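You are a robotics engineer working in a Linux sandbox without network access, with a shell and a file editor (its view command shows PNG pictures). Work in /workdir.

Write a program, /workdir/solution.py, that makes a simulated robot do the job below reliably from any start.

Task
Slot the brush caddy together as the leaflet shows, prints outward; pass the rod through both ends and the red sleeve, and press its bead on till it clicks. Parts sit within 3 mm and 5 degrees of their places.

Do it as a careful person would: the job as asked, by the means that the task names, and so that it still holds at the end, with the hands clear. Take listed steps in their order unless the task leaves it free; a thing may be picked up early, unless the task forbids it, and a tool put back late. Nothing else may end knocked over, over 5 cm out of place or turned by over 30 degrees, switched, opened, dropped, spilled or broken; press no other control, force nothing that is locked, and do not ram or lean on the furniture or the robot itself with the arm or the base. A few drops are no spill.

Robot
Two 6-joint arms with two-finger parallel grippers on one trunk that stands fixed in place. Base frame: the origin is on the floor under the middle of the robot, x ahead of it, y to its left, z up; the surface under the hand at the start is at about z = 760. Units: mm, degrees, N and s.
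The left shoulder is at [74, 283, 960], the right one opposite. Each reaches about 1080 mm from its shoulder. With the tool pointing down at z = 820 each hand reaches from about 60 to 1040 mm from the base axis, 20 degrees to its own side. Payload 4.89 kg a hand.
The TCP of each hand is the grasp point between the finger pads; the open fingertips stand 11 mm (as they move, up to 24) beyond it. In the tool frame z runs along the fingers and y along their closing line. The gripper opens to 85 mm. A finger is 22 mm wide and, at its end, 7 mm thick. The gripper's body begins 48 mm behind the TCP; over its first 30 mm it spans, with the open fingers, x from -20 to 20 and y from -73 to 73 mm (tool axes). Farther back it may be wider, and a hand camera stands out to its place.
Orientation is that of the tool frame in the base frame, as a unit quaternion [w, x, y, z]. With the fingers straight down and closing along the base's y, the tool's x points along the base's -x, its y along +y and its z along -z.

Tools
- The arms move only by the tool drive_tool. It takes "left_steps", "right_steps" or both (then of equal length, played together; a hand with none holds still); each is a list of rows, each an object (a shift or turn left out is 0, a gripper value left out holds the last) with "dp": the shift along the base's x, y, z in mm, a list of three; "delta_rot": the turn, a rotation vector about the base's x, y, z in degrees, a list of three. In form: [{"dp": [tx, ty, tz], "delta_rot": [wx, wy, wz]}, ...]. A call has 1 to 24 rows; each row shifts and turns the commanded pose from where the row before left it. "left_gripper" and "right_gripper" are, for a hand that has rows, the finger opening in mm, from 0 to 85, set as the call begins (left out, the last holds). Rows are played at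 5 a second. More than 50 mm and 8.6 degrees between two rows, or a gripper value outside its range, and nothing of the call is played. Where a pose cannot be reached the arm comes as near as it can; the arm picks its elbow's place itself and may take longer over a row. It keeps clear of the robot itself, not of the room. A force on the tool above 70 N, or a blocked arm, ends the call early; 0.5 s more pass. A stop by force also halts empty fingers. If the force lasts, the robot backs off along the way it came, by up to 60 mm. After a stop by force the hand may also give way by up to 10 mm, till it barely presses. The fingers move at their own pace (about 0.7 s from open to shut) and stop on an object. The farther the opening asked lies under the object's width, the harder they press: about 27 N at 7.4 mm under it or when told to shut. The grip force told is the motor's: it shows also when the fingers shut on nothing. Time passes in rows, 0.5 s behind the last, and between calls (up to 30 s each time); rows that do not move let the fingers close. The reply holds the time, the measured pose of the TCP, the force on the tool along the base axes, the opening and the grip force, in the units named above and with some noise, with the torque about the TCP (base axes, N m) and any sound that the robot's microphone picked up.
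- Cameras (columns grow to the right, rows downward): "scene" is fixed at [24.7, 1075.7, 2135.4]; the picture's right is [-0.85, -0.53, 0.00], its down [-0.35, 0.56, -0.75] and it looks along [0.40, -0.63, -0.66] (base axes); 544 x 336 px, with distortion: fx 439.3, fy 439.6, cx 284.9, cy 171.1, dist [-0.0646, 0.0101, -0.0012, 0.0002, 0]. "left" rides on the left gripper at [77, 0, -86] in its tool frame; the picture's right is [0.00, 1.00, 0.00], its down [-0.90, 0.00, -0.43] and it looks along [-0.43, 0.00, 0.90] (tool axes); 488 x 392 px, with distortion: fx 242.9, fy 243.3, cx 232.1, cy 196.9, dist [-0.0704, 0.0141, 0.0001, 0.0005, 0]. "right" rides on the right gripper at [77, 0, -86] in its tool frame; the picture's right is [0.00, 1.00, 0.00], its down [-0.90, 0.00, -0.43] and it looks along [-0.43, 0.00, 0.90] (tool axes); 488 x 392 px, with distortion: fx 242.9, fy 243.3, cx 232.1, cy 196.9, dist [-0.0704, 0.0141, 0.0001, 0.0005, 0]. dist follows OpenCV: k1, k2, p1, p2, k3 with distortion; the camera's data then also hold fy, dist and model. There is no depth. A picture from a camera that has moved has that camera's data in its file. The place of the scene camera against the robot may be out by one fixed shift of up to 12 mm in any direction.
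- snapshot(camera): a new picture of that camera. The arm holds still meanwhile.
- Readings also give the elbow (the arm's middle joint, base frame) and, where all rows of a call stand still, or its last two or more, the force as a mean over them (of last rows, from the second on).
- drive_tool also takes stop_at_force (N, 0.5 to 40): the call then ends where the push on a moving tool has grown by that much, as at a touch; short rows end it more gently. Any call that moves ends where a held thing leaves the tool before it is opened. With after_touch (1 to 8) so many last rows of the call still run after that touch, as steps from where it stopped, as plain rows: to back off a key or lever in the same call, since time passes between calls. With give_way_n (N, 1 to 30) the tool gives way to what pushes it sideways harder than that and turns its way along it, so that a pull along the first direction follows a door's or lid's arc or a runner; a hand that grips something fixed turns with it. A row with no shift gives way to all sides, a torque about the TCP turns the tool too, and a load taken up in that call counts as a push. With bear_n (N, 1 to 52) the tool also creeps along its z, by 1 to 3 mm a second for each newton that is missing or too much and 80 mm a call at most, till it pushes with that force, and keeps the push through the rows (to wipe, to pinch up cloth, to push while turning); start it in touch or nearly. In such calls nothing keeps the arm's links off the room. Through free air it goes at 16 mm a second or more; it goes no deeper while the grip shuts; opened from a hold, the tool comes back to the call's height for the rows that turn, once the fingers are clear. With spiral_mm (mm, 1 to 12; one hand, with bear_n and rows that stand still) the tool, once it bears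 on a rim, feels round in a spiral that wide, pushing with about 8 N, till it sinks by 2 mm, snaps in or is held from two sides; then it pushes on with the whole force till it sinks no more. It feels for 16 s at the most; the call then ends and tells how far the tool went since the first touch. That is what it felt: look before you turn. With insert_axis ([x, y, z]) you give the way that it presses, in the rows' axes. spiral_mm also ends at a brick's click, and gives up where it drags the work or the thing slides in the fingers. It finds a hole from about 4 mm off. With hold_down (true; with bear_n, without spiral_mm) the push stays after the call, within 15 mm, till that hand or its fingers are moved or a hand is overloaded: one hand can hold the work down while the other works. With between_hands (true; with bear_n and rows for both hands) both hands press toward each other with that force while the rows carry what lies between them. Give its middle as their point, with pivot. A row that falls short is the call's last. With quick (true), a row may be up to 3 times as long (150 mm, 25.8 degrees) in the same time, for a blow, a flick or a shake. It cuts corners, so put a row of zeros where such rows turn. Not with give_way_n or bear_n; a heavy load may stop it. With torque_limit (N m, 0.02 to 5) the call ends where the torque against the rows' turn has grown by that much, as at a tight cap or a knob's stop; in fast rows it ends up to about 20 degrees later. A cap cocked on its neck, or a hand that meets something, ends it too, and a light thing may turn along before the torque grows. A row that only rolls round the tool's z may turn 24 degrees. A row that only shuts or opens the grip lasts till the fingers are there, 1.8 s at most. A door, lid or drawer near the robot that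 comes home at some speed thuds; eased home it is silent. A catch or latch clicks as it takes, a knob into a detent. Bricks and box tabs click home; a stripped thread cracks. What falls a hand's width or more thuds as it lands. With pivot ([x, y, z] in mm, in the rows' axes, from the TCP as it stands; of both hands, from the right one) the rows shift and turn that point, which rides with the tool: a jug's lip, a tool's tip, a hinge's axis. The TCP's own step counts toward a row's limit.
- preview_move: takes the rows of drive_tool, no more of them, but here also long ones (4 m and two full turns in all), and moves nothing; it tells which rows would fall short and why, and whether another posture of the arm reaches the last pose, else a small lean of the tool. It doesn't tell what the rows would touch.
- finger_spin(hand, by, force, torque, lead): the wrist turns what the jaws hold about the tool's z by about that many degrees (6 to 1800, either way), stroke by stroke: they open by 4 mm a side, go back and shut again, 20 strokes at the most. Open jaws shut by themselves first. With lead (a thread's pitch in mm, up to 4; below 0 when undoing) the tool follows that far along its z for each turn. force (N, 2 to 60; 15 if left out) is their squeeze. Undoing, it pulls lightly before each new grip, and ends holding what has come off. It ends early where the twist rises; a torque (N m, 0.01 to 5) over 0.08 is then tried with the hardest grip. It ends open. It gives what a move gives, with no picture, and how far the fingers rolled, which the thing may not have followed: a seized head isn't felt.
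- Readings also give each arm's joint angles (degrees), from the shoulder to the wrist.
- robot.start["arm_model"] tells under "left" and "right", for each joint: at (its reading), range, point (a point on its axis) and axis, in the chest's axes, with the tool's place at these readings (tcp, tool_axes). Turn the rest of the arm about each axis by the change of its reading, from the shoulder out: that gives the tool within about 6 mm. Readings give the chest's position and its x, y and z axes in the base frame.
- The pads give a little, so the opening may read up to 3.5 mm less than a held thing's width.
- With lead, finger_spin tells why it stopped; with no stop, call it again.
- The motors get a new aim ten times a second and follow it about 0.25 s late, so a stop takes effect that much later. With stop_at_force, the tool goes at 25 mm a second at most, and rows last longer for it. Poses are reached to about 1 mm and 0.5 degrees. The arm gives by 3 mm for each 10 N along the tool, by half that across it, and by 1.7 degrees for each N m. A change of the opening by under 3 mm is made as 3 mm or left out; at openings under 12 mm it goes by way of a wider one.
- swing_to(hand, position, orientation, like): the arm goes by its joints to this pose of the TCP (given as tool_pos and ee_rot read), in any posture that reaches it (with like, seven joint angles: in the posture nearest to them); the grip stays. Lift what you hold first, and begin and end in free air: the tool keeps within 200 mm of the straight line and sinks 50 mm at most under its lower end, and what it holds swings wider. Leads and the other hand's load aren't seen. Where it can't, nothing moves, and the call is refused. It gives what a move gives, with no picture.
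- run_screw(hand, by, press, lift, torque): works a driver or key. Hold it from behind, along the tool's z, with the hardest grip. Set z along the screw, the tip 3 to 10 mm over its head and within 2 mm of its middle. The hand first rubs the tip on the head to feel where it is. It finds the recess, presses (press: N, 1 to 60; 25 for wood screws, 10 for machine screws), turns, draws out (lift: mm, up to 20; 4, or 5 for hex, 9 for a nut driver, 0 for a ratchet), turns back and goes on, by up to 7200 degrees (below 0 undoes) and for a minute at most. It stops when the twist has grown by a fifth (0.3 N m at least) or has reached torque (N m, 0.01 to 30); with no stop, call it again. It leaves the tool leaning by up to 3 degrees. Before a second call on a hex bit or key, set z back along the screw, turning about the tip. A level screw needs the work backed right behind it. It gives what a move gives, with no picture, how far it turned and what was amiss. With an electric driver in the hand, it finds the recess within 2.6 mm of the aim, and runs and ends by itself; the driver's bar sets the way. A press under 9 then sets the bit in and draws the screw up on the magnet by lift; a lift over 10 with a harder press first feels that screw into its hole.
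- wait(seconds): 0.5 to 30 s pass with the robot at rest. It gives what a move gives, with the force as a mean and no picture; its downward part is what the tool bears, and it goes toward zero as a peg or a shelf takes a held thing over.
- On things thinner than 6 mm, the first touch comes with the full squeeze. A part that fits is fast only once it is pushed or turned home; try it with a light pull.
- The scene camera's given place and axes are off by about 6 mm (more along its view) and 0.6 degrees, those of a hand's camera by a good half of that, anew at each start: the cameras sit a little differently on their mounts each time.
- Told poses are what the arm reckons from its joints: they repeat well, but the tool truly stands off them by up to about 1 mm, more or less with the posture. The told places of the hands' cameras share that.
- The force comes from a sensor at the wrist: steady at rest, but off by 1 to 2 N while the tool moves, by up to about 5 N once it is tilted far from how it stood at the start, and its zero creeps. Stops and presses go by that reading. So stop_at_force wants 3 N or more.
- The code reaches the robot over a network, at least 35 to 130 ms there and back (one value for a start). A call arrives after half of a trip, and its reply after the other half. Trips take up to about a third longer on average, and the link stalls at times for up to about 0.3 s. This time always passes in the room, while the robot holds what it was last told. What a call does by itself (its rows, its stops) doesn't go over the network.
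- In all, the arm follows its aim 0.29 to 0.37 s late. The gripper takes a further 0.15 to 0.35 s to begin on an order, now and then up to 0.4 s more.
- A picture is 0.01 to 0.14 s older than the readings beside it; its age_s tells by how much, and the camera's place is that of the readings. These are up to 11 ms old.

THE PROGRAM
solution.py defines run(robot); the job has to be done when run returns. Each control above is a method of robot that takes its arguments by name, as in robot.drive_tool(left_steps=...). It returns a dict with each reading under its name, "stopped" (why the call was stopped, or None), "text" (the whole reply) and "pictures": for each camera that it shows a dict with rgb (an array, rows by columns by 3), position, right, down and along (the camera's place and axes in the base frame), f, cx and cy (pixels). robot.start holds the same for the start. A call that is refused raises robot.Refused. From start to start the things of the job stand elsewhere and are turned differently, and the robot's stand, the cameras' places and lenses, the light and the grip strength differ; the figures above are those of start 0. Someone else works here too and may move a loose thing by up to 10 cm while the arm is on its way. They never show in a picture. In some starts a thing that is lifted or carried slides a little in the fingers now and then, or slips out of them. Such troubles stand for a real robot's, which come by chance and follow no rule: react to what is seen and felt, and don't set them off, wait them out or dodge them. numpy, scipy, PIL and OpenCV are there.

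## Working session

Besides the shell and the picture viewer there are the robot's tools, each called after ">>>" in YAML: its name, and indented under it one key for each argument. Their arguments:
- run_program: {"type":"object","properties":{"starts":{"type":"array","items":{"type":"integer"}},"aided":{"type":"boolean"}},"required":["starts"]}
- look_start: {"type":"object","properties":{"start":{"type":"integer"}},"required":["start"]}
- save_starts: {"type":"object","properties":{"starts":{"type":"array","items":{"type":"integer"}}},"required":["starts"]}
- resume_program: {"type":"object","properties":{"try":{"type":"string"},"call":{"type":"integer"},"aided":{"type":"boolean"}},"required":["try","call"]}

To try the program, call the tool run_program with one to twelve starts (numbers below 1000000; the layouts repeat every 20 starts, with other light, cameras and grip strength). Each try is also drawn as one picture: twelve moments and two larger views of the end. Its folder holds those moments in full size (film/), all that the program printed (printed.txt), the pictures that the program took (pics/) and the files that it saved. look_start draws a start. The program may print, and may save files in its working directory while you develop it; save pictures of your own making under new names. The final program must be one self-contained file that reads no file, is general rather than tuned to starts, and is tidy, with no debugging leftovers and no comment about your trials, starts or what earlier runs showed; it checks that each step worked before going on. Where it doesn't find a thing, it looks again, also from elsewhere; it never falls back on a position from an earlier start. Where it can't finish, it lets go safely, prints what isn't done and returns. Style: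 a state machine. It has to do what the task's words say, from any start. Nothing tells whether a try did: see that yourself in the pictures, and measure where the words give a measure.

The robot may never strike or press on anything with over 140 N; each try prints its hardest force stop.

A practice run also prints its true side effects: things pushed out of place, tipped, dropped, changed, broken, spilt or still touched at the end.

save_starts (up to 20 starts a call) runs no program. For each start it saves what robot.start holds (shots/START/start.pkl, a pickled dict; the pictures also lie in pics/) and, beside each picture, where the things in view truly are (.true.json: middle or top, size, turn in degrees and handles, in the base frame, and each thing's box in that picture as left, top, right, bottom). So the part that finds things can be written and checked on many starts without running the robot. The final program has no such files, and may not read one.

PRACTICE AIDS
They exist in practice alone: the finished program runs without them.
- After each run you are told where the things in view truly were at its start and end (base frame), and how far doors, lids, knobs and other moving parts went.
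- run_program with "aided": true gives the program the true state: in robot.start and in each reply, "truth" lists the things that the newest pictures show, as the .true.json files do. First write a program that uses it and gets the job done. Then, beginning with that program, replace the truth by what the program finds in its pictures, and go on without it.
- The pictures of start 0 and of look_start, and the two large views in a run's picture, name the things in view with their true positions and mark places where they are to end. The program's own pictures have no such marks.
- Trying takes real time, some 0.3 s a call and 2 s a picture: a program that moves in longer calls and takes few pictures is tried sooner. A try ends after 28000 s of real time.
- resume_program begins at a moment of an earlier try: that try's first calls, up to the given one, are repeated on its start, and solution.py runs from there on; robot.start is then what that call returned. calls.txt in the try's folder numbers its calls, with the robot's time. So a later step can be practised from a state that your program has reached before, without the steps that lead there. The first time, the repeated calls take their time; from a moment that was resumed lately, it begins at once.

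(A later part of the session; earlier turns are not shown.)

View /tmp/a.png

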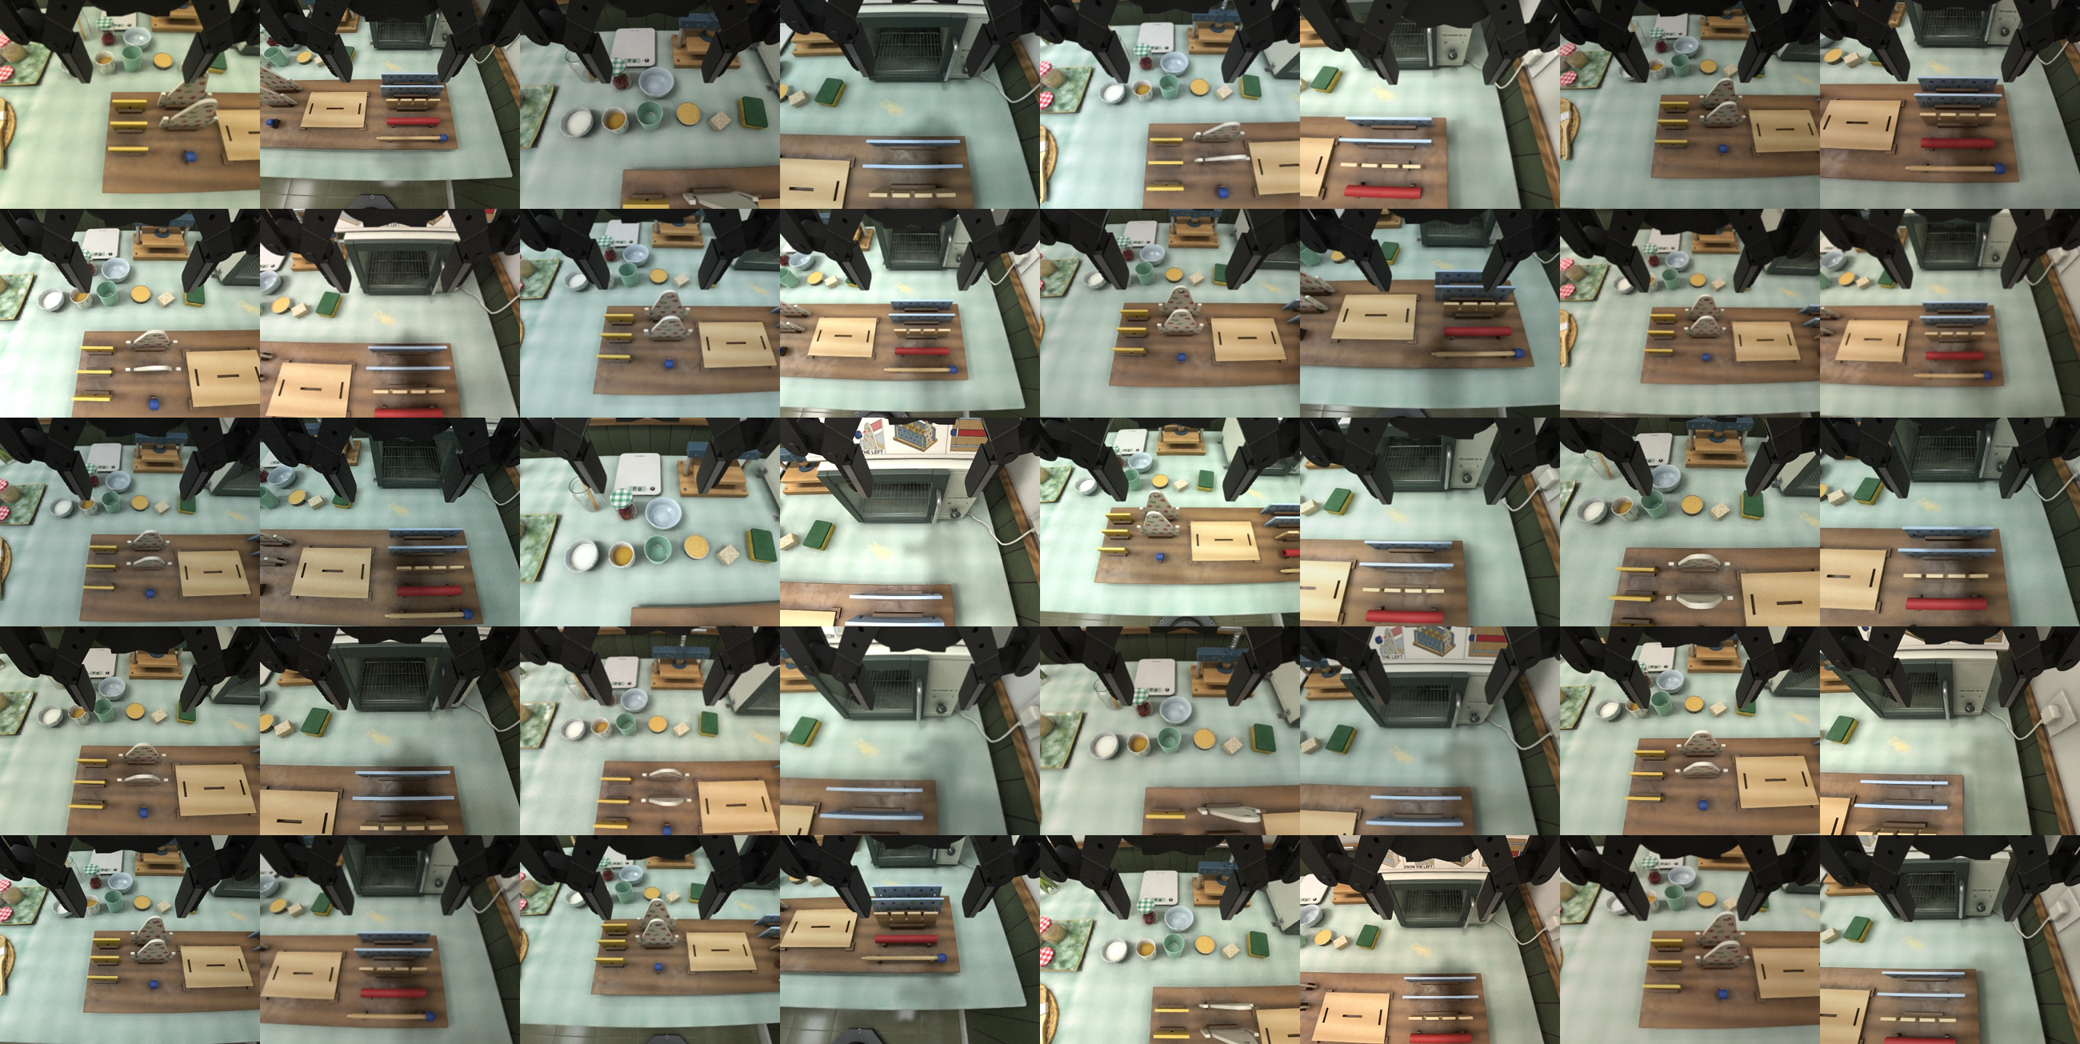

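```bash
mkdir -p /workdir/src; cd /workdir; cat > src/a_geom.py <<'E'
"""Assemble the brush caddy in the leaflet's order.

Units are mm, degrees and N. A pose is a 4 x 4 matrix. The caddy's frame lies in the middle of the floor's top face,
x across the floor (away from the robot), y along it (to the left), z up.
"""
from functools import lru_cache
from itertools import product

import cv2
import numpy as np
from scipy.ndimage import distance_transform_edt
from scipy.spatial import cKDTree
from scipy.spatial.transform import Rotation

X, Y, Z = np.eye(3)


# ---------------------------------------------------------------------------------------------------------------------
# Poses

def shift(x=0.0, y=0.0, z=0.0):
    pose = np.eye(4)
    pose[:3, 3] = x, y, z
    return pose


def turn(x=0.0, y=0.0, z=0.0):
    pose = np.eye(4)
    pose[:3, :3] = Rotation.from_rotvec([x, y, z], degrees=True).as_matrix()
    return pose


def frame(x_axis, y_axis, origin=(0, 0, 0)):
    pose = shift(*origin)
    pose[:3, :3] = np.column_stack([x_axis, y_axis, np.cross(x_axis, y_axis)])
    return pose


def inverse(pose):
    return np.linalg.inv(pose)


def apply(pose, points):
    return np.asarray(points, float) @ pose[:3, :3].T + pose[:3, 3]


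def unit(vectors):
    vectors = np.asarray(vectors, float)
    return vectors / np.maximum(np.linalg.norm(vectors, axis=-1, keepdims=True), 1e-9)


def rotation_between(a, b):
    """The rotation vector, about the base's axes, that turns pose a into pose b."""
    return Rotation.from_matrix(b[:3, :3] @ a[:3, :3].T).as_rotvec(degrees=True)


class Node:
    """A pose relative to its parent, with a correction that a fit may adjust."""

    def __init__(self, local, parent=None):
        self.local, self.parent, self.correction = np.array(local), parent, np.zeros(6)

    @property
    def pose(self):
        pose = self.relative
        return pose if self.parent is None else self.parent.pose @ pose

    @property
    def relative(self):
        if not self.correction.any():
            return self.local
        return self.local @ shift(*self.correction[:3]) @ turn(*self.correction[3:])

    def put(self, pose, parent=None):
        self.local = np.array(pose) if parent is None else inverse(parent.pose) @ pose
        self.parent, self.correction = parent, np.zeros(6)

    def commit(self):
        self.local, self.correction = self.relative, np.zeros(6)

    def chain(self):
        return [self] + (self.parent.chain() if self.parent else [])


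# ---------------------------------------------------------------------------------------------------------------------
# Shapes

class Shape:
    """A solid made from flat outlines: the first runs anticlockwise, the others are holes and run clockwise."""

    CELL, BORDER = 0.25, 24.0

    def __init__(self, *outlines):
        self.outlines = [np.array(outline, float) for outline in outlines]
        self.corner = self.outlines[0].min(0) - self.BORDER
        size = np.ceil((self.outlines[0].max(0) + self.BORDER - self.corner) / self.CELL).astype(int)
        solid = np.zeros(size[::-1], np.uint8)
        cv2.fillPoly(solid, [np.round((o - self.corner) / self.CELL * 16).astype(np.int32) for o in self.outlines],
                     1, shift=4)
        self.field = self.CELL * np.where(solid, 1 - distance_transform_edt(solid), distance_transform_edt(1 - solid))

    def flat_distance(self, a, b):
        column = np.clip(np.rint((a - self.corner[0]) / self.CELL), 0, self.field.shape[1] - 1).astype(int)
        row = np.clip(np.rint((b - self.corner[1]) / self.CELL), 0, self.field.shape[0] - 1).astype(int)
        return self.field[row, column]

    def outline_samples(self, spacing):
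        """Points along the outlines, with their directions and outward normals."""
        points, directions = [], []
        for outline in self.outlines:
            for a, b in zip(outline, np.roll(outline, -1, 0)):
                count = max(1, round(np.linalg.norm(b - a) / spacing))
                points.append(a + (b - a) * (np.arange(count)[:, None] + 0.5) / count)
                directions.append(np.tile(unit(b - a), (count, 1)))
        directions = np.vstack(directions)
        return np.vstack(points), directions, directions[:, ::-1] * [1, -1]

    def outline_corners(self):
        """The outlines' corners, with the outward normals of the sides before and after each."""
        after = [unit(np.roll(o, -1, 0) - o)[:, ::-1] * [1, -1] for o in self.outlines]
        return np.vstack(self.outlines), np.vstack([np.roll(n, 1, 0) for n in after]), np.vstack(after)

    def hides(self, points, eye, margin, skip):
        """Whether the solid, grown by margin, lies between the eye and each point (from skip mm in front of it)."""
        rays = eye - points
        length = np.linalg.norm(rays, axis=1)
        rays = rays / length[:, None]
        rays[np.abs(rays) < 1e-9] = 1e-9
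        a, b = (self.low - margin - points) / rays, (self.high + margin - points) / rays
        enter = np.maximum(np.minimum(a, b).max(1), skip)
        leave = np.minimum(np.maximum(a, b).min(1), length)
        hidden = enter < leave
        if hidden.any():
            count = int(np.clip((leave - enter)[hidden].max() / 3, 5, 40))
            along = enter[hidden, None] + (leave - enter)[hidden, None] * (np.arange(count) + 0.5) / count
            probes = points[hidden, None] + along[..., None] * rays[hidden, None]
            hidden[hidden] = (self.distance(probes) < margin).any(1)
        return hidden


class Slab(Shape):
    """An outline in x and y, drawn out along z to a thickness."""

    def __init__(self, thickness, *outlines):
        super().__init__(*outlines)
        self.half = thickness / 2
        self.low = np.append(self.outlines[0].min(0), -self.half)
        self.high = np.append(self.outlines[0].max(0), self.half)
        self.rim = [np.pad(a, ((0, 0), (0, 1))) for a in self.outline_samples(1.0)]
        corners, before, after = (np.pad(a, ((0, 0), (0, 1))) for a in self.outline_corners())
        sharp = np.cross(before, after)[:, 2] > 0.8
        levels = np.arange(1.5 - self.half, self.half - 1)
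        self.ribs = ((corners[sharp, None] + levels[:, None] * Z).reshape(-1, 3),
                     np.repeat(before[sharp], len(levels), 0), np.repeat(after[sharp], len(levels), 0))

    def distance(self, points):
        flat, deep = self.flat_distance(points[..., 0], points[..., 1]), np.abs(points[..., 2]) - self.half
        return np.where((flat > 0) & (deep > 0), np.hypot(flat, deep), np.maximum(flat, deep))

    def edges(self, eye):
        """Points on the edges that face the eye, with their directions and the way out of the solid."""
        points, directions, normals = self.rim
        side_seen = np.sum((eye - points) * normals, 1) > 0
        found = []
        for face in (1, -1):
            keep = side_seen | (face * eye[2] > self.half)
            found.append((points[keep] + face * self.half * Z, directions[keep], normals[keep] + face * Z))
        points, before, after = self.ribs
        keep = (np.sum((eye - points) * before, 1) > 0) | (np.sum((eye - points) * after, 1) > 0)
        found.append((points[keep], np.tile(Z, (keep.sum(), 1)), (before + after)[keep]))
        return [np.vstack(column) for column in zip(*found)]

    def surface(self, spacing):
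        rim = self.outline_samples(spacing)[0]
        grid = np.array(list(product(*(np.arange(a + spacing / 2, b, spacing)
                                       for a, b in zip(self.low[:2], self.high[:2]))))).reshape(-1, 2)
        inner = grid[self.flat_distance(*grid.T) < 0]
        levels = np.linspace(-self.half, self.half, 1 + max(1, round(2 * self.half / spacing)))
        return np.array([(*p, z) for z in levels for p in rim] + [(*p, z) for z in levels[[0, -1]] for p in inner])


class Turned(Shape):
    """An outline in radius and z, turned about z."""

    def __init__(self, outline):
        outline = np.array(outline, float)
        super().__init__(np.where(outline[:, :1] == 0, outline - [self.BORDER / 4, 0], outline))
        self.outlines = [outline]
        radius = outline[:, 0].max()
        self.low = np.array([-radius, -radius, outline[:, 1].min()])
        self.high = np.array([radius, radius, outline[:, 1].max()])
        self.wall = self.outline_samples(1.0)
        corners, before, after = self.outline_corners()
        rings = []
        for (r, z), a, b in zip(corners, before, after):
            if r > 0 and a[0] * b[1] - a[1] * b[0] > 0:
                out = self.round_about(np.linspace(0, 2 * np.pi, round(2 * np.pi * r), endpoint=False))
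                rings.append(np.hstack([r * out + z * Z, np.cross(Z, out), a[0] * out + a[1] * Z, b[0] * out + b[1] * Z]))
        self.rings = np.hsplit(np.vstack(rings), 4)

    @staticmethod
    def round_about(angles):
        return np.column_stack([np.cos(angles), np.sin(angles), np.zeros(len(angles))])

    def distance(self, points):
        return self.flat_distance(np.hypot(points[..., 0], points[..., 1]), points[..., 2])

    def edges(self, eye):
        points, directions, before, after = self.rings
        first, second = np.sum((eye - points) * before, 1) > 0, np.sum((eye - points) * after, 1) > 0
        keep = (first != second) | (first & (np.sum(before * after, 1) < 0.3))
        found = [(points[keep], directions[keep], (before + after)[keep])]
        points, directions, normals = self.wall
        cosine = (points[:, 0] + normals[:, 1] * (points[:, 1] - eye[2]) / np.maximum(normals[:, 0], 1e-6))
        cosine /= max(np.hypot(*eye[:2]), 1e-6)
        keep = (normals[:, 0] > 0.1) & (np.abs(cosine) < 1)
        for side in (1, -1):
            out = self.round_about(np.arctan2(eye[1], eye[0]) + side * np.arccos(cosine[keep]))
            found.append([a[keep, :1] * out + a[keep, 1:] * Z for a in (points, directions, normals)])
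        return [np.vstack(column) for column in zip(*found)]

    def surface(self, spacing):
        return np.vstack([r * self.round_about(np.linspace(0, 2 * np.pi, 4 + round(2 * np.pi * r / spacing), False))
                          + z * Z for r, z in self.outline_samples(spacing)[0] if r > 0])


class Body(Node):
    def __init__(self, shape, local, parent=None):
        super().__init__(local, parent)
        self.shape = shape

    def distance(self, points):
        return self.shape.distance(apply(inverse(self.pose), points))


def mirrored(right_half):
    """A whole outline from its right half, given from the bottom upward."""
    return list(right_half) + [(-a, b) for a, b in right_half[::-1] if a != 0]


def rectangle(half_a, half_b, a=0.0, b=0.0):
    return [(a - half_a, b - half_b), (a + half_a, b - half_b), (a + half_a, b + half_b), (a - half_a, b + half_b)]


def arc(a, b, radius, first, last, count):
    return [(a + radius * np.cos(t), b + radius * np.sin(t)) for t in np.radians(np.linspace(first, last, count))]


def slot(middle, mouth, bottom):
    """A slot with a flared mouth: cut from above it runs right to left, from below left to right."""
    way = np.sign(mouth - bottom)
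    side = [(SLOT + 2, mouth), (SLOT, mouth - way * 4), (SLOT, bottom)]
    return [(middle + way * a, b) for a, b in side + [(-a, b) for a, b in side[::-1]]]


def tab(half):
    return [(half - 1, -10), (half, -8), (half, 0)]


# ---------------------------------------------------------------------------------------------------------------------
# The kit. A plate's x runs along it, its y upward from the level of the floor's top, and its z out of the print.
# The round parts have z along their bore: from the rod's head to its tip, and out of the bead's hole.

PLY, SLOT, FLOOR_THICKNESS = 6.0, 3.3, 12.0
END_Y, SIDE_X, DIVIDER_Y, HANDLE_Z = 85.0, 45.0, 41.0, 129.0
KNOB = [(0, -11), (5, -11), (8, -9.5), (10.2, -6), (11, -2), (11, 6), (10.2, 9.5), (9, 11)]
ROD_TIP, ROD_SHOULDER = 198.0, 188.0

SHAPES = {
    "floor": Slab(FLOOR_THICKNESS, rectangle(65, 105), rectangle(SLOT, 30.3)[::-1],
                  rectangle(20.3, SLOT, 0, END_Y)[::-1], rectangle(20.3, SLOT, 0, -END_Y)[::-1]),
    "end": Slab(PLY, mirrored(tab(20) + [(60, 0), (60, 64)] + slot(SIDE_X, 64, 32) + arc(0, HANDLE_Z, 17, 20, 85, 7)),
                arc(0, HANDLE_Z, 6, 345, 0, 24)),
    "long": Slab(PLY, mirrored(tab(30) + [(81, 0), (81, 57)] + slot(DIVIDER_Y, 57, 28.5) + slot(0, 57, 28.5)[:3])),
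    "side": Slab(PLY, mirrored(slot(END_Y, 0, 32.5) + [(102, 0), (102, 64), (0, 64)])),
    "short": Slab(PLY, mirrored(slot(0, 0, 28.5)[3:] + [(41, 0), (41, 56), (0, 56)])),
    "sleeve": Turned([(6, -78), (8, -80.5), (11, -80.5), (11, 80.5), (8, 80.5), (6, 78)]),
    "rod": Turned(KNOB + [(5, 11), (5, ROD_SHOULDER), (3.5, ROD_SHOULDER), (3.5, ROD_TIP - 2), (2.5, ROD_TIP),
                          (0, ROD_TIP)]),
    "bead": Turned(KNOB + [(4, 11), (4, 0), (0, 0)]),
}


# ---------------------------------------------------------------------------------------------------------------------
# The hand, in its tool frame

PAD_HALF_WIDTH = 11.0
FINGER_PLANE = frame(Y, Z)
CAMERA_PLANE = frame(Z, X)
PALM = Slab(40, mirrored([(38, -102), (42, -82), (21, -49)]))
WRIST = Turned([(0, -260), (38, -260), (38, -100), (0, -100)])
SOCKET = Slab(32, rectangle(19, 13, -101.5, -43))
CAMERA = Slab(28, [(-83, 84), (-106, 97), (-115, 73), (-126, 36), (-115, 36), (-92, 61)])


def fingertip(gap):
    """How far the fingertips stand beyond the TCP."""
    return np.sqrt(57 ** 2 - (0.93 * max(0.0, gap / 2 - 3)) ** 2) - 33


@lru_cache(maxsize=None)
def finger_shapes(gap):
    face, tip, opened = gap / 2, fingertip(gap), gap / 85
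    pad = [(0, 0), (0, -41), (13, -41), (13, -7), (7, -7), (7, 0)]
    lower = np.array([(1, -38), (13, -40), (28 + 3 * opened, -45)]) + (face, tip)
    upper = (np.array([(63, -63), (59, -71), (38, -82), (5, -84)]) * (1 - opened)
             + np.array([(72, -90), (64, -94), (38, -88), (8, -80)]) * opened)
    return Slab(2 * PAD_HALF_WIDTH, np.array(pad) + (face, tip)), Slab(33, np.vstack([lower, upper])[::-1])


def hand_shapes(gap, with_camera=True):
    """The hand's solids, each with its pose in the tool frame."""
    shapes = [(PALM, FINGER_PLANE), (WRIST, np.eye(4)), (SOCKET, CAMERA_PLANE)]
    shapes += [(shape, turn(z=side) @ FINGER_PLANE) for shape in finger_shapes(round(gap)) for side in (0, 180)]
    return shapes + [(CAMERA, CAMERA_PLANE)] * with_camera


@lru_cache(maxsize=None)
def hand_surface(gap):
    return np.vstack([apply(pose, shape.surface(12.0 if shape is WRIST else 4.0)) for shape, pose in hand_shapes(gap)])


E
cat > src/b_vision.py <<'E'
# ---------------------------------------------------------------------------------------------------------------------
# Fitting the shapes' edges to pictures

class View:
    """A picture, freed of its distortion, with the camera's pose and the hands that may block it."""

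    MARGIN = 16

    def __init__(self, picture, camera, blockers=()):
        self.camera, self.blockers = camera, list(blockers)
        height, width = picture["rgb"].shape[:2]
        self.focal = float(picture["f"])
        self.middle = np.array([picture["cx"], picture["cy"]]) + self.MARGIN
        given = np.array([[picture["f"], 0, picture["cx"]], [0, picture.get("fy", picture["f"]), picture["cy"]], [0, 0, 1]])
        ideal = np.array([[self.focal, 0, self.middle[0]], [0, self.focal, self.middle[1]], [0, 0, 1]])
        columns, rows = cv2.initUndistortRectifyMap(
            given, np.array(picture.get("dist", np.zeros(5)), float), None, ideal,
            (width + 2 * self.MARGIN, height + 2 * self.MARGIN), cv2.CV_32FC1)
        self.rgb = cv2.remap(picture["rgb"].astype(np.float32), columns, rows, cv2.INTER_CUBIC,
                             borderMode=cv2.BORDER_REPLICATE).clip(1, 255)
        self.valid = (columns > 4) & (columns < width - 5) & (rows > 4) & (rows < height - 5)

    def project(self, points):
        seen = apply(inverse(self.camera.pose), points)
        depth = np.maximum(seen[..., 2], 1.0)
        return self.focal * seen[..., :2] / depth[..., None] + self.middle, depth

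    def shows(self, pixels):
        columns = np.clip(np.rint(pixels[..., 0]), 0, self.valid.shape[1] - 1).astype(int)
        rows = np.clip(np.rint(pixels[..., 1]), 0, self.valid.shape[0] - 1).astype(int)
        return self.valid[rows, columns]

    def sample(self, pixels, image=None, interpolation=cv2.INTER_LINEAR):
        return cv2.remap(self.rgb if image is None else image, pixels.astype(np.float32), None, interpolation,
                         borderMode=cv2.BORDER_REPLICATE)

    def unblocked(self, points, others=()):
        """Whether each point is in the picture and not behind a hand or one of the other bodies."""
        eye = self.camera.pose[:3, 3]
        pixels, depth = self.project(points)
        clear = self.shows(pixels) & (depth > 30)
        for bodies, margin in ((self.blockers, 2.0), (others, 0.7)):
            for body in bodies:
                back = inverse(body.pose)
                clear[clear] = ~body.shape.hides(apply(back, points[clear]), apply(back, eye), margin, 2.5)
        return clear


class Contour:
    """The edges of one body that a view should show, and the picture's edges found next to them."""

    STEP = 0.5

    def __init__(self, view, body, others):
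        self.view, self.body = view, body
        pose = body.pose
        eye = apply(inverse(pose), view.camera.pose[:3, 3])
        points, directions, outward = body.shape.edges(eye)
        keep = view.unblocked(apply(pose, points), [other for other in others if other is not body])
        keep[keep] = ~body.shape.hides((points + 0.3 * outward)[keep], eye, -0.05, 0.5)
        points, directions = points[keep], directions[keep]
        pixels = view.project(apply(pose, points))[0]
        tangents = view.project(apply(pose, points + directions))[0] - pixels
        length = np.linalg.norm(tangents, axis=1)
        tangents = unit(tangents)
        normals = tangents[:, ::-1] * [1, -1]
        weights = np.minimum(length, 2.0) * np.where(self.crowded(pixels, tangents, normals), 0.12, 1.0)
        self.points, self.tangents, self.normals, self.weights = (a[::2] for a in (points, tangents, normals, weights))
        self.origins = pixels[::2]
        self.offsets = self.strengths = None

    @staticmethod
    def crowded(pixels, tangents, normals):
        """Edges that run so close beside another that the picture blurs them together."""
        crowded = np.zeros(len(pixels), bool)
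        a, b = cKDTree(pixels).query_pairs(3.2, output_type="ndarray").T
        apart = np.abs(np.sum((pixels[b] - pixels[a]) * normals[a], 1))
        beside = (apart > 0.6) & (apart < 2.8) & (np.abs(np.sum(tangents[a] * tangents[b], 1)) > 0.95)
        crowded[a[beside]] = crowded[b[beside]] = True
        return crowded

    def search(self, reach):
        """Find up to three changes of colour across each edge point, within reach pixels."""
        across = np.arange(-reach - 1.5, reach + 1.6, self.STEP)
        line = self.origins[:, None] + across[:, None] * self.normals[:, None]
        colours = sum(self.view.sample(line + along * self.tangents[:, None], interpolation=cv2.INTER_CUBIC)
                      for along in (-1.2, 0, 1.2)) / 3
        change = np.linalg.norm(colours[:, 3:] + colours[:, 2:-1] - colours[:, 1:-2] - colours[:, :-3], axis=2) / 2
        places = (across[1:-2] + across[2:-1]) / 2
        before, here, after = change[:, :-2], change[:, 1:-1], change[:, 2:]
        peaks = np.where((here >= before) & (here > after), here, 0)
        exact = places[1:-1] + self.STEP * (after - before) / np.maximum(4 * here - 2 * before - 2 * after, 1e-6)
        best = np.argsort(-peaks, axis=1)[:, :3]
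        self.offsets = np.take_along_axis(exact, best, 1)
        self.strengths = np.clip((np.take_along_axis(peaks, best, 1) - 4) / 12, 0, 1)

    def residuals(self, tolerance):
        """For each point the way to the likeliest found edge, the trust in it, and its rate for a move of the point."""
        world = apply(self.body.pose, self.points)
        pixels, depth = self.view.project(world)
        misses = self.offsets - np.sum((pixels - self.origins) * self.normals, 1)[:, None]
        trust = self.strengths / (1 + (misses / tolerance) ** 2) ** 2
        best = trust.argmax(1)[:, None]
        rates = np.column_stack([self.view.focal * self.normals, -np.sum(self.normals * (pixels - self.view.middle), 1)])
        rates = rates @ self.view.camera.pose[:3, :3].T / depth[:, None]
        return np.take_along_axis(misses, best, 1)[:, 0], np.take_along_axis(trust, best, 1)[:, 0], rates, world


def contours(views, bodies, others, reach):
    found = [Contour(view, body, list(bodies) + list(others)) for view in views for body in bodies]
    found = [contour for contour in found if len(contour.points) > 2]
    for contour in found:
        contour.search(reach)
    return found


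def fit(views, bodies, freedom, others=(), reaches=(6, 3, 2)):
    """Adjust the nodes in freedom, each within its six standard deviations, till the bodies' edges match the views."""
    columns = {node: slice(6 * i, 6 * i + 6) for i, node in enumerate(freedom)}
    stiffness = 1 / np.maximum(np.concatenate(list(freedom.values())), 1e-4) ** 2
    found = []
    for reach in reaches:
        found = contours(views, bodies, others, reach)
        for tolerance in np.geomspace(0.7 * reach, max(0.8, 0.25 * reach), 5):
            normal = np.diag(stiffness)
            pull = -stiffness * np.concatenate([node.correction for node in freedom])
            for contour in found:
                misses, trust, rates, world = contour.residuals(tolerance)
                jacobian = np.zeros((len(misses), len(stiffness)))
                for chain, sign in ((contour.body.chain(), 1), (contour.view.camera.chain(), -1)):
                    for node in filter(columns.__contains__, chain):
                        pose = node.pose
                        moments = np.radians(np.cross(world - pose[:3, 3], rates))
                        jacobian[:, columns[node]] += sign * np.hstack([rates @ pose[:3, :3], moments @ pose[:3, :3]])
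                weighted = jacobian.T * (trust * contour.weights / tolerance ** 2)
                normal += weighted @ jacobian
                pull += weighted @ misses
            step = np.linalg.solve(normal, pull)
            for node, part in columns.items():
                node.correction = node.correction + step[part]
    return found


def support(found, body, view=None):
    """The share of a body's visible edges that the pictures bear out, and their length in pixels."""
    mine = [c for c in found if c.body is body and view in (None, c.view)]
    length = sum(c.weights.sum() for c in mine)
    return sum(c.residuals(1.5)[1] @ c.weights for c in mine) / max(length, 1e-9), 2 * length


E
cat > dev/vis.py <<'E'
import sys,pickle,numpy as np,cv2,glob
G={}
def load(upto='z'):
    src=''.join(open(f).read() for f in sorted(glob.glob('/workdir/src/*.py')) if f.split('/')[-1][0]<=upto)
    exec(compile(src,'all','exec'),G); return G
def overlay(view,found,sc=3,crop=None,gain=1.0):
    im=cv2.resize(np.clip(view.rgb*gain,0,255).astype(np.uint8),None,fx=sc,fy=sc,interpolation=cv2.INTER_CUBIC)
    allp=[]
    for c in found:
        if c.view is not view: continue
        px=view.project(G['apply'](c.body.pose,c.points))[0]; m,t,_,_=c.residuals(1.5); allp.append(px)
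        for p,tt,w in zip(px,t,c.weights):
            col=(0,255,0) if tt>.5 else (255,0,255)
            if w<.3: col=(0,160,255)
            cv2.circle(im,tuple(np.round(((p+.5)*sc-.5)).astype(int)),1 if sc>=3 else 0,col,-1)
    if crop and allp:
        a=np.vstack(allp);lo=np.maximum(a.min(0)-crop,0)*sc;hi=(a.max(0)+crop)*sc
        im=im[int(lo[1]):int(hi[1]),int(lo[0]):int(hi[0])]
    return np.ascontiguousarray(im[::-1,::-1])
def sheet(ims,cols,path='/tmp/a.png'):
    rows=[]
    for i in range(0,len(ims),cols):
        r=ims[i:i+cols];h=max(x.shape[0] for x in r)
        rows.append(np.hstack([np.pad(x,((0,h-x.shape[0]+3),(0,3),(0,0))) for x in r]))
    w=max(r.shape[1] for r in rows)
    cv2.imwrite(path,np.vstack([np.pad(r,((0,0),(0,w-r.shape[1]),(0,0))) for r in rows])[...,::-1])
E
cat > dev/t1.py <<'E'
import sys,time; sys.path.insert(0,'dev')
from vis import *
globals().update(load('b'))
np.set_printoptions(precision=2,suppress=True,linewidth=160)
def tp(rd,h):
    q=rd[h+'_ee_rot'];T=shift(*rd[h+'_tool_pos']);T[:3,:3]=Rotation.from_quat([*q[1:],q[0]]).as_matrix();return T
def cp(p):
    T=shift(*p['position']);T[:3,:3]=Rotation.from_matrix(np.column_stack([p['right'],p['down'],p['along']])).as_matrix();return T
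L=pickle.load(open('runs/003_start0/log.pkl','rb'))
mount={}
for h in('left','right'):
    e=[e for e in L if e['cam']==h][0]; mount[h]=Node(inverse(tp(e['rd'],h))@cp(e['pic']))
nom={h:mount[h].local.copy() for h in mount}
class Cam(Node):
    def __init__(s,tool,m): s.tool=tool;s.m=m
    @property
    def pose(s): return s.tool.pose@s.m.relative
def mk(e):
    h=e['cam'];tool=Node(cp(e['pic'])@inverse(nom[h]));cam=Node(nom[h],tool);cam.h=h
    v=View(e['pic'],cam,[Body(s,p,tool) for s,p in hand_shapes(e['rd'][h+'_finger_gap'],False)]);v.tool=tool;return v
V=[mk(e) for e in L]
P=frame(-Y,Z)
B={'floor':Body(SHAPES['floor'],shift(620,20,806))}
for n,k,p in [('e1','end',(640,225,810)),('e2','end',(700,225,810)),('l','long',(625,-240,810)),('s1','side',(675,-240,800)),('s2','side',(725,-240,800)),('d1','short',(580,360,800)),('d2','short',(635,360,800)),('d3','short',(690,360,800))]:
    B[n]=Body(SHAPES[k],shift(*p)@P)
B['sleeve']=Body(SHAPES['sleeve'],shift(572,-240,825)@turn(x=-90))
B['rod']=Body(SHAPES['rod'],shift(519,-329.5,825)@turn(x=-90))
B['bead']=Body(SHAPES['bead'],shift(565,222,825)@turn(x=90))
t=time.time()
fr={v.camera:[3,3,3,.5,.5,.5] for v in V}
found=fit(V,list(B.values()),fr,reaches=(8,4,2))
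fr.update({b:[.7,.7,.7,.3,.3,.3] for k,b in B.items() if k!='floor'})
found=fit(V,list(B.values()),fr,reaches=(3,2))
print(time.time()-t)
for v in V: print(v.camera.h,v.camera.correction)
for k,b in B.items(): print(k,b.correction,np.array(support(found,b)))
if __name__=='__main__': sheet([overlay(V[i],found,2) for i in (2,9,12,15)],2)
E
python3 dev/t1.py
```

```text
3.8294434547424316
right [ 0.52 -0.29 -4.94  0.15 -0.12 -0.06]
right [-1.38 -0.46 -5.54  0.19  0.21 -0.04]
right [ 0.06 -2.44 -4.79 -0.56 -0.35 -0.13]
right [-1.39  1.7  -2.69  0.47  0.27  0.09]
right [-1.1  -0.84 -5.23  0.01  0.21  0.04]
right [-0.63  1.53 -5.4   0.6   0.13  0.04]
right [-1.98  1.22 -6.23  0.77  0.51 -0.03]
right [ 0.23  1.85 -7.01  1.   -0.25 -0.02]
right [ 0.49 -0.52 -6.03  0.09 -0.06  0.1 ]
right [-0.14  0.07 -6.32  0.21 -0.02  0.  ]
right [-0.91 -0.29 -5.84  0.27 -0.13 -0.1 ]
right [-2.11  1.19 -5.46  0.28  0.1   0.05]
left [ 3.36  0.48 -0.19 -0.36 -0.12  0.03]
left [ 1.15  0.29  1.07 -0.21  0.33 -0.02]
left [ 2.23  0.08  1.38 -0.49  0.12  0.13]
left [-0.01 -0.18 -2.27 -0.3   0.88  0.2 ]
left [ 1.25  2.02  2.71 -0.24  0.24 -0.16]
floor [0. 0. 0. 0. 0. 0.] [    0.75 12855.73]
e1 [ 0.02  1.04 -0.42  0.1  -0.3  -0.14] [   0.36 5599.29]
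e2 [ 0.23  1.02 -0.03  0.11 -0.05 -0.04] [   0.28 4278.6 ]
l [-0.25  0.25 -0.12  0.21 -0.07  0.12] [   0.65 4208.19]
s1 [-0.2   0.27  0.41 -0.22 -0.16 -0.11] [   0.61 3293.21]
s2 [-0.16  0.35  0.32  0.01 -0.06 -0.03] [   0.69 1593.45]
d1 [-0.11  0.43 -0.43  0.2  -0.07 -0.11] [   0.64 2294.11]
d2 [ 0.18  0.5  -0.21 -0.01 -0.12 -0.04] [   0.49 2252.02]
d3 [ 0.69  0.65 -0.47 -0.06  0.24  0.15] [   0.45 1471.24]
sleeve [ 0.06  0.09  0.25 -0.12  0.14 -0.  ] [   0.77 3399.48]
rod [ 0.26 -1.88  0.7   0.05  0.03  0.  ] [   0.8 5147.7]
bead [ 0.29 -0.36  0.1  -0.04 -0.03  0.  ] [  0.68 590.33]
```

View /tmp/a.png

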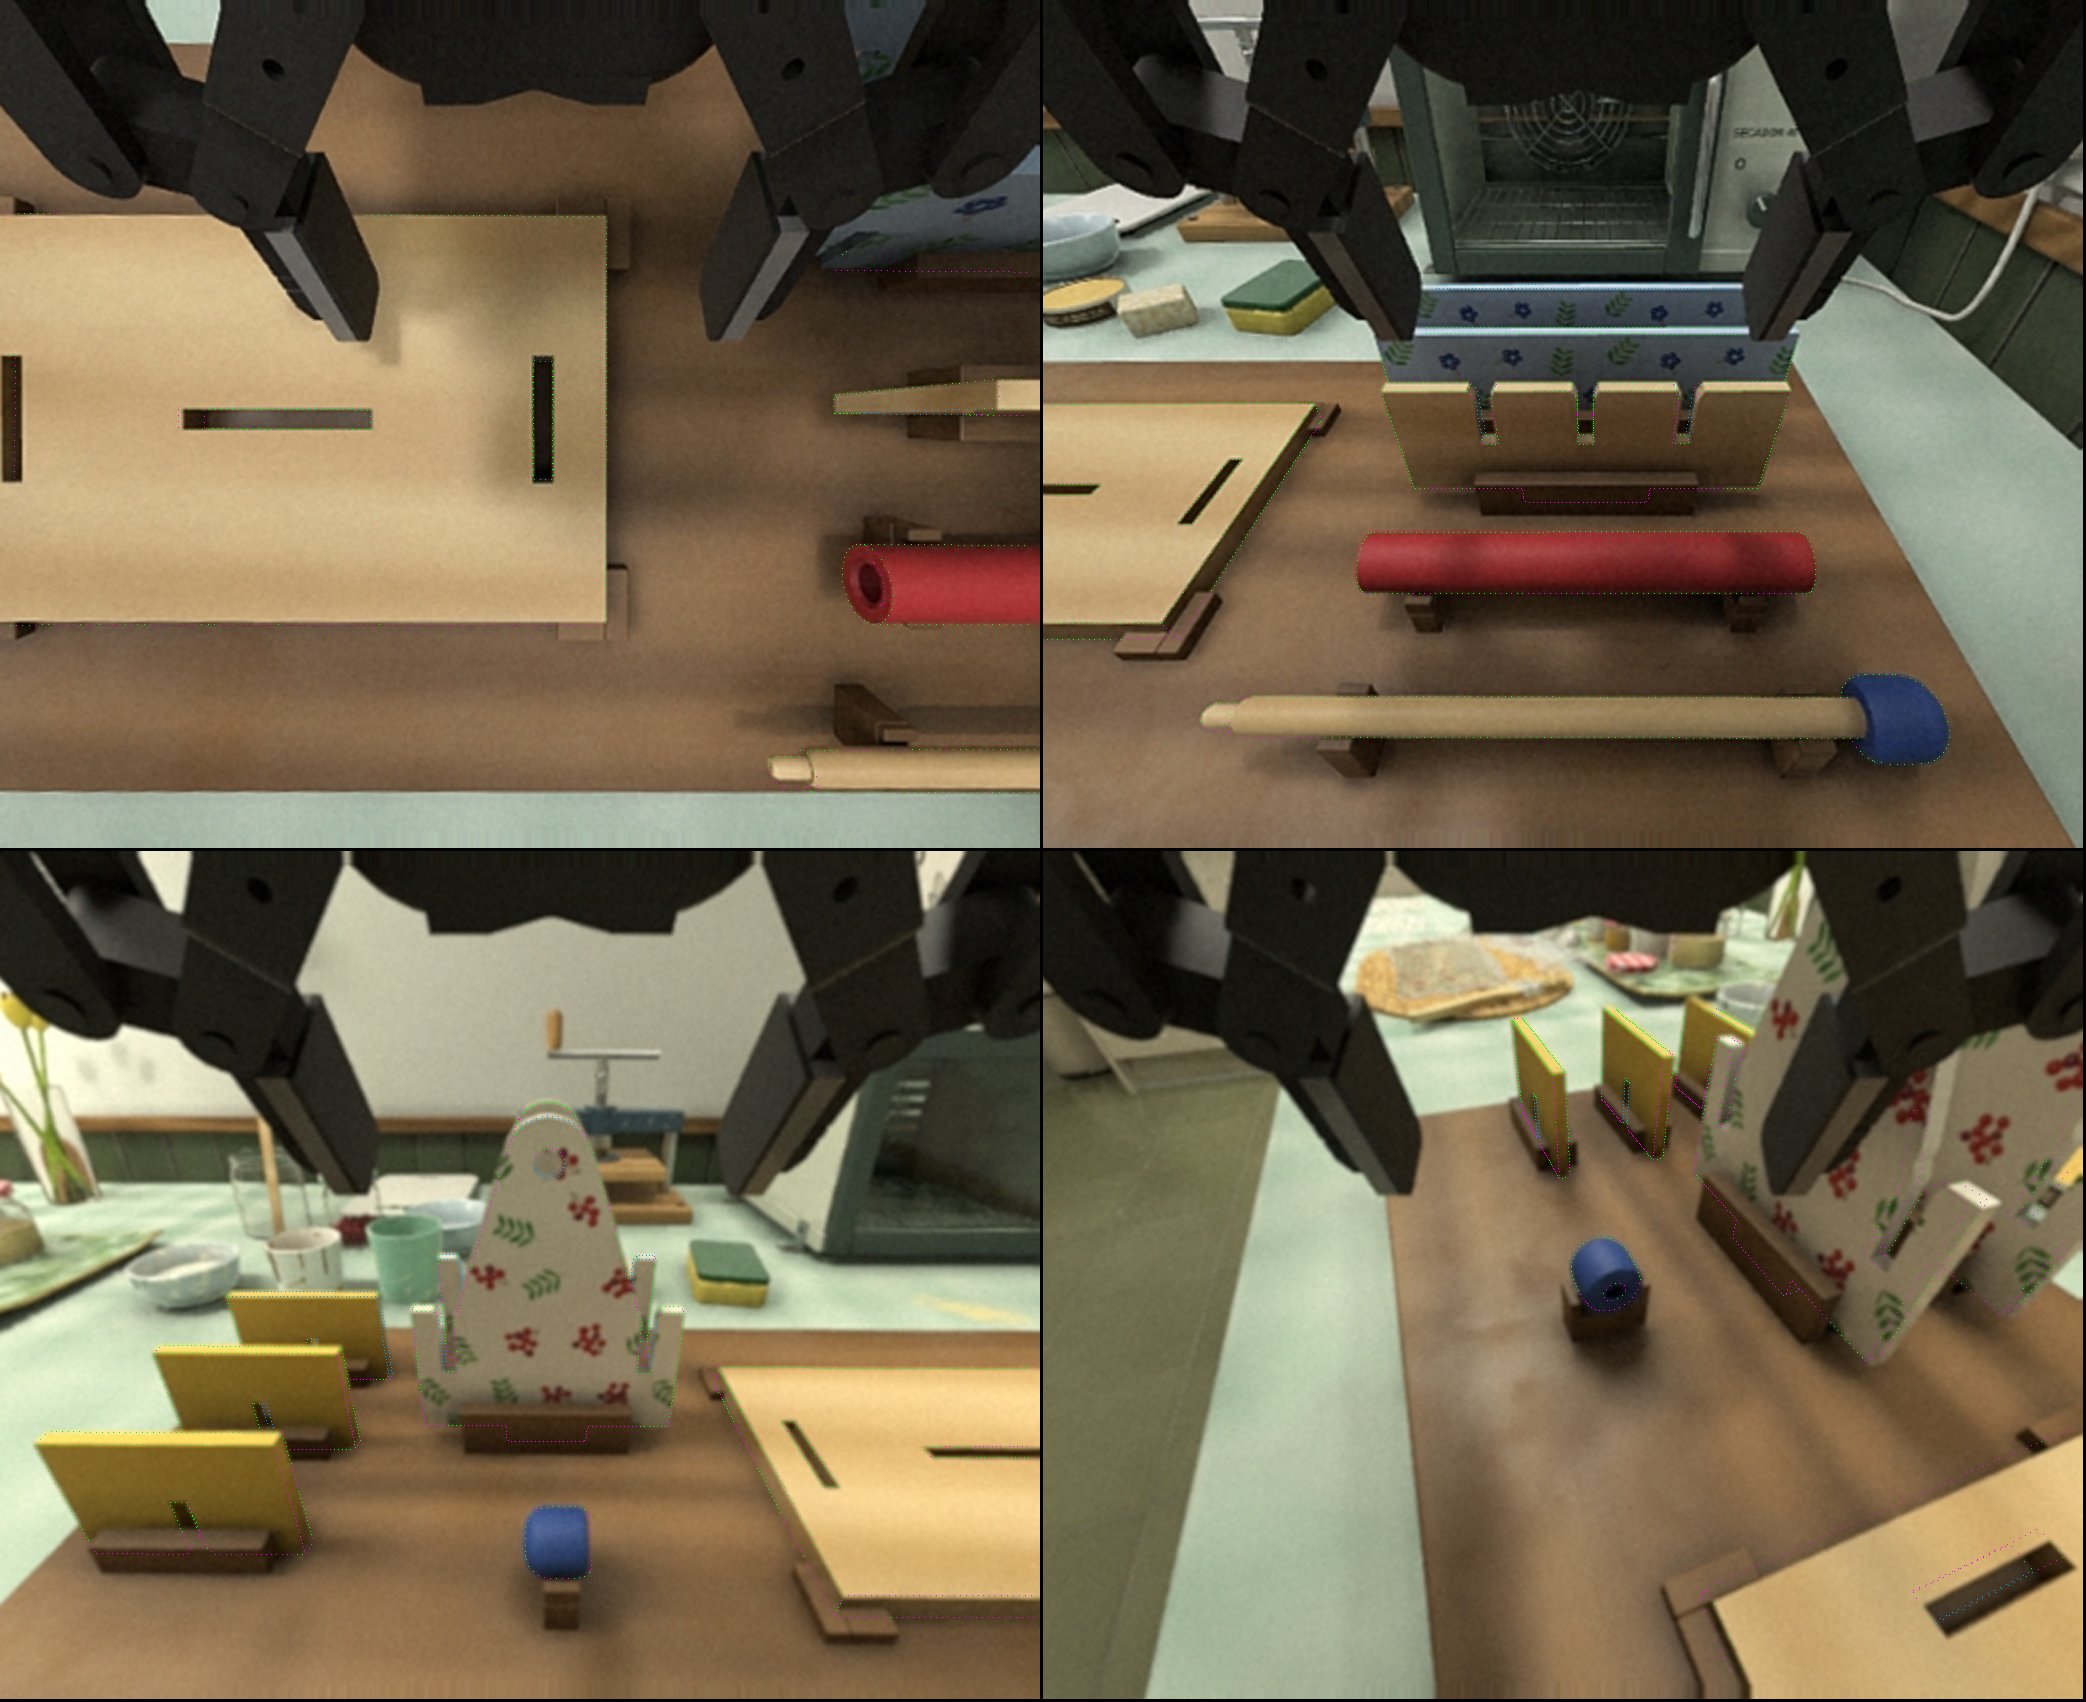

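```bash
cd /workdir; cat > dev/t2.py <<'E'
import sys,time; sys.path.insert(0,'dev')
from vis import *
globals().update(load('b'))
np.set_printoptions(precision=2,suppress=True,linewidth=160)
def tp(rd,h):
    q=rd[h+'_ee_rot'];T=shift(*rd[h+'_tool_pos']);T[:3,:3]=Rotation.from_quat([*q[1:],q[0]]).as_matrix();return T
def cp(p):
    T=shift(*p['position']);T[:3,:3]=Rotation.from_matrix(np.column_stack([p['right'],p['down'],p['along']])).as_matrix();return T
L=pickle.load(open('runs/003_start0/log.pkl','rb'))+[e for i,e in enumerate(pickle.load(open('runs/004_start0/log.pkl','rb'))) if i in (0,1,7,8)]
nom={h:inverse(tp(e['rd'],h))@cp(e['pic']) for h in ('left','right') for e in L if e['cam']==h}
mount={h:Node(np.eye(4)) for h in nom}
class Link(Node):
    def __init__(s,local,parent,shared): s.local=local;s.parent=parent;s.shared=shared
    correction=property(lambda s:s.shared.correction)
def mk(e):
    h=e['cam'];tool=Node(cp(e['pic'])@inverse(nom[h]));cam=Node(nom[h],tool);cam.h=h
    v=View(e['pic'],cam,[Body(s,p,tool) for s,p in hand_shapes(e['rd'][h+'_finger_gap'],False)]);v.tool=tool;return v
V=[mk(e) for e in L]
P=frame(-Y,Z)
B={'floor':Body(SHAPES['floor'],shift(620,20,806))}
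for n,k,p in [('e1','end',(640,225,810)),('e2','end',(700,225,810)),('l','long',(625,-240,810)),('s1','side',(675,-240,800)),('s2','side',(725,-240,800)),('d1','short',(580,360,800)),('d2','short',(635,360,800)),('d3','short',(690,360,800))]:
    B[n]=Body(SHAPES[k],shift(*p)@P)
B['sleeve']=Body(SHAPES['sleeve'],shift(572,-240,825)@turn(x=-90))
B['rod']=Body(SHAPES['rod'],shift(519,-329.5,825)@turn(x=-90))
B['bead']=Body(SHAPES['bead'],shift(565,222,825)@turn(x=90))
for v in V: v.camera.correction=np.array([-.5,0,-5.5,.2,0,0]) if v.camera.h=='right' else np.array([2.,0,2,-.3,0,0])
fr={v.camera:[3,3,3,.5,.5,.5] for v in V}
found=fit(V,list(B.values()),fr,reaches=(14,8,4,2))
from scipy.optimize import least_squares
for it in range(2):
  found=contours(V,list(B.values()),[],2)
  for v in V:
    cs=[c for c in found if c.view is v]
    W=[];Tg=[];N=[];Wt=[]
    for c in cs:
        m,t,_,w=c.residuals(1.2);px=v.project(w)[0];W.append(w);Tg.append(px+m[:,None]*c.normals);N.append(c.normals);Wt.append(t*c.weights)
    W,Tg,N,Wt=map(np.concatenate,(W,Tg,N,Wt));base=v.tool.pose@v.camera.local
    def res(x):
        s=apply(inverse(base@shift(*x[:3])@turn(*x[3:6])),W);n=s[:,:2]/s[:,2:];px=v.focal*(1+x[6]/100)*n*(1+x[9]/100*np.sum(n*n,1,keepdims=True))+v.middle+x[7:9]
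        return np.sum((px-Tg)*N,1)*np.sqrt(Wt)
    r0=least_squares(lambda x:res(np.r_[x,0,0,0,0]),v.camera.correction,loss='soft_l1',f_scale=.5)
    r=least_squares(res,np.r_[v.camera.correction,0,0,0,0],loss='soft_l1',f_scale=.5)
    print(v.camera.h[0],r0.x,round(r0.cost),'|',r.x,round(r.cost),round(Wt.sum()))
  break
E
python3 dev/t2.py
```

```text
r [-0.2  -0.79 -4.85  0.05  0.01 -0.07] 46 | [-0.38 -0.75 -5.19  0.13  0.02 -0.07  0.04 -0.13 -0.29  0.2 ] 45 1101
r [-1.05 -0.74 -5.53  0.12  0.13 -0.06] 21 | [-0.93 -0.82 -4.43  0.23  0.16 -0.05 -0.61  0.33 -0.62 -0.07] 20 785
r [-2.1  -1.   -5.22  0.03  0.42  0.03] 47 | [-2.61 -0.91 -5.59 -0.1   0.36  0.01  0.24 -1.06  0.73 -0.02] 45 1006
r [-0.42 -0.24 -6.22  0.17 -0.    0.11] 46 | [-0.96 -0.36 -6.21  0.13  0.    0.11  0.07 -0.81 -0.01 -0.02] 43 1183
r [ 1.23 -1.06 -7.04  0.05 -0.37  0.17] 53 | [-0.03 -1.87 -6.62  0.85 -0.32  0.15 -0.13 -1.28 -4.67 -0.23] 44 720
r [-0.43  0.97 -5.5   0.46  0.05  0.04] 60 | [-0.66  1.39 -3.77  0.56  0.14  0.02 -0.81  0.24  0.03  0.04] 56 1077
r [-1.9  -5.41 -4.63 -1.43  0.33 -0.04] 39 | [ 3.99 -3.57 -3.4  -2.19  0.13 -0.02 -0.27  7.67  5.85 -0.09] 30 649
r [-2.21 -1.91 -5.84 -0.21  0.45 -0.03] 26 | [-2.44 -1.5  -1.92 -0.37  0.19 -0.03 -2.5  -1.53  1.23 -0.09] 25 514
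r [ 0.97 -4.52 -5.79 -0.62 -0.16  0.23] 70 | [ -0.86  -6.15 -12.2   -0.32  -0.17   0.2    2.42  -1.7   -3.01  -0.02] 55 674
r [ 0.08 -1.22 -7.22 -0.06 -0.1   0.01] 79 | [-0.35 -1.3  -9.56 -0.17  0.06  0.01  1.38  0.08  0.26  0.11] 69 1179
r [-1.91 -0.78 -5.72  0.13  0.14  0.07] 28 | [-2.09 -0.71 -5.76  0.17  0.01  0.07 -0.09 -0.8  -0.08 -0.1 ] 27 989
r [-1.44  0.77 -5.65  0.23  0.03 -0.04] 40 | [-1.43  0.75 -6.25  0.2  -0.02 -0.04  0.26 -0.23  0.12  0.04] 40 1150
l [ 5.11  0.35 -0.6  -0.32 -0.43 -0.12] 71 | [ 3.61  0.67  0.06 -0.03 -0.25 -0.13  0.03 -0.76 -0.85 -0.11] 60 759
l [ 1.76  1.58  1.02  0.31  0.15 -0.18] 36 | [ 2.05  1.87  2.28  0.33  0.13 -0.18 -0.53  0.26  0.3  -0.27] 35 586
l [ 1.97  0.12  1.14 -0.27  0.19 -0.05] 27 | [ 1.74  0.23  2.19 -0.04  0.5  -0.05 -0.63  1.02 -0.84 -0.53] 27 464
l [ 1.97 -0.16  1.6  -0.48  0.44  0.12] 51 | [ 1.19  0.15  3.51  0.02  0.57  0.21 -1.24 -0.41 -1.93 -0.04] 45 696
l [ 0.39  0.68  3.3  -0.46  0.38 -0.12] 100 | [ 0.08  0.97  5.78 -0.07  0.15 -0.13 -0.86 -1.33 -1.43 -0.15] 98 1023
l [-0.44  0.32  2.48 -0.31  0.31 -0.08] 48 | [-0.45  0.03  2.61 -0.3  -0.13 -0.09 -0.09 -2.   -0.33 -0.27] 45 582
l [-0.38  1.16  2.63 -0.13  0.23 -0.09] 51 | [-0.45  0.65  3.6  -0.36  0.07 -0.09 -0.38 -0.89  0.42 -1.08] 48 550
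l [-0.47  0.29  2.14 -0.22  0.36 -0.04] 28 | [-0.42  0.43  2.16 -0.28  0.52 -0.04 -0.12  0.77  0.47  0.54] 27 545
l [-0.5   0.28  2.31 -0.26  0.46 -0.05] 24 | [-0.41  0.42  2.2  -0.49  0.98 -0.04  0.34  2.43  1.39  0.71] 23 559
```

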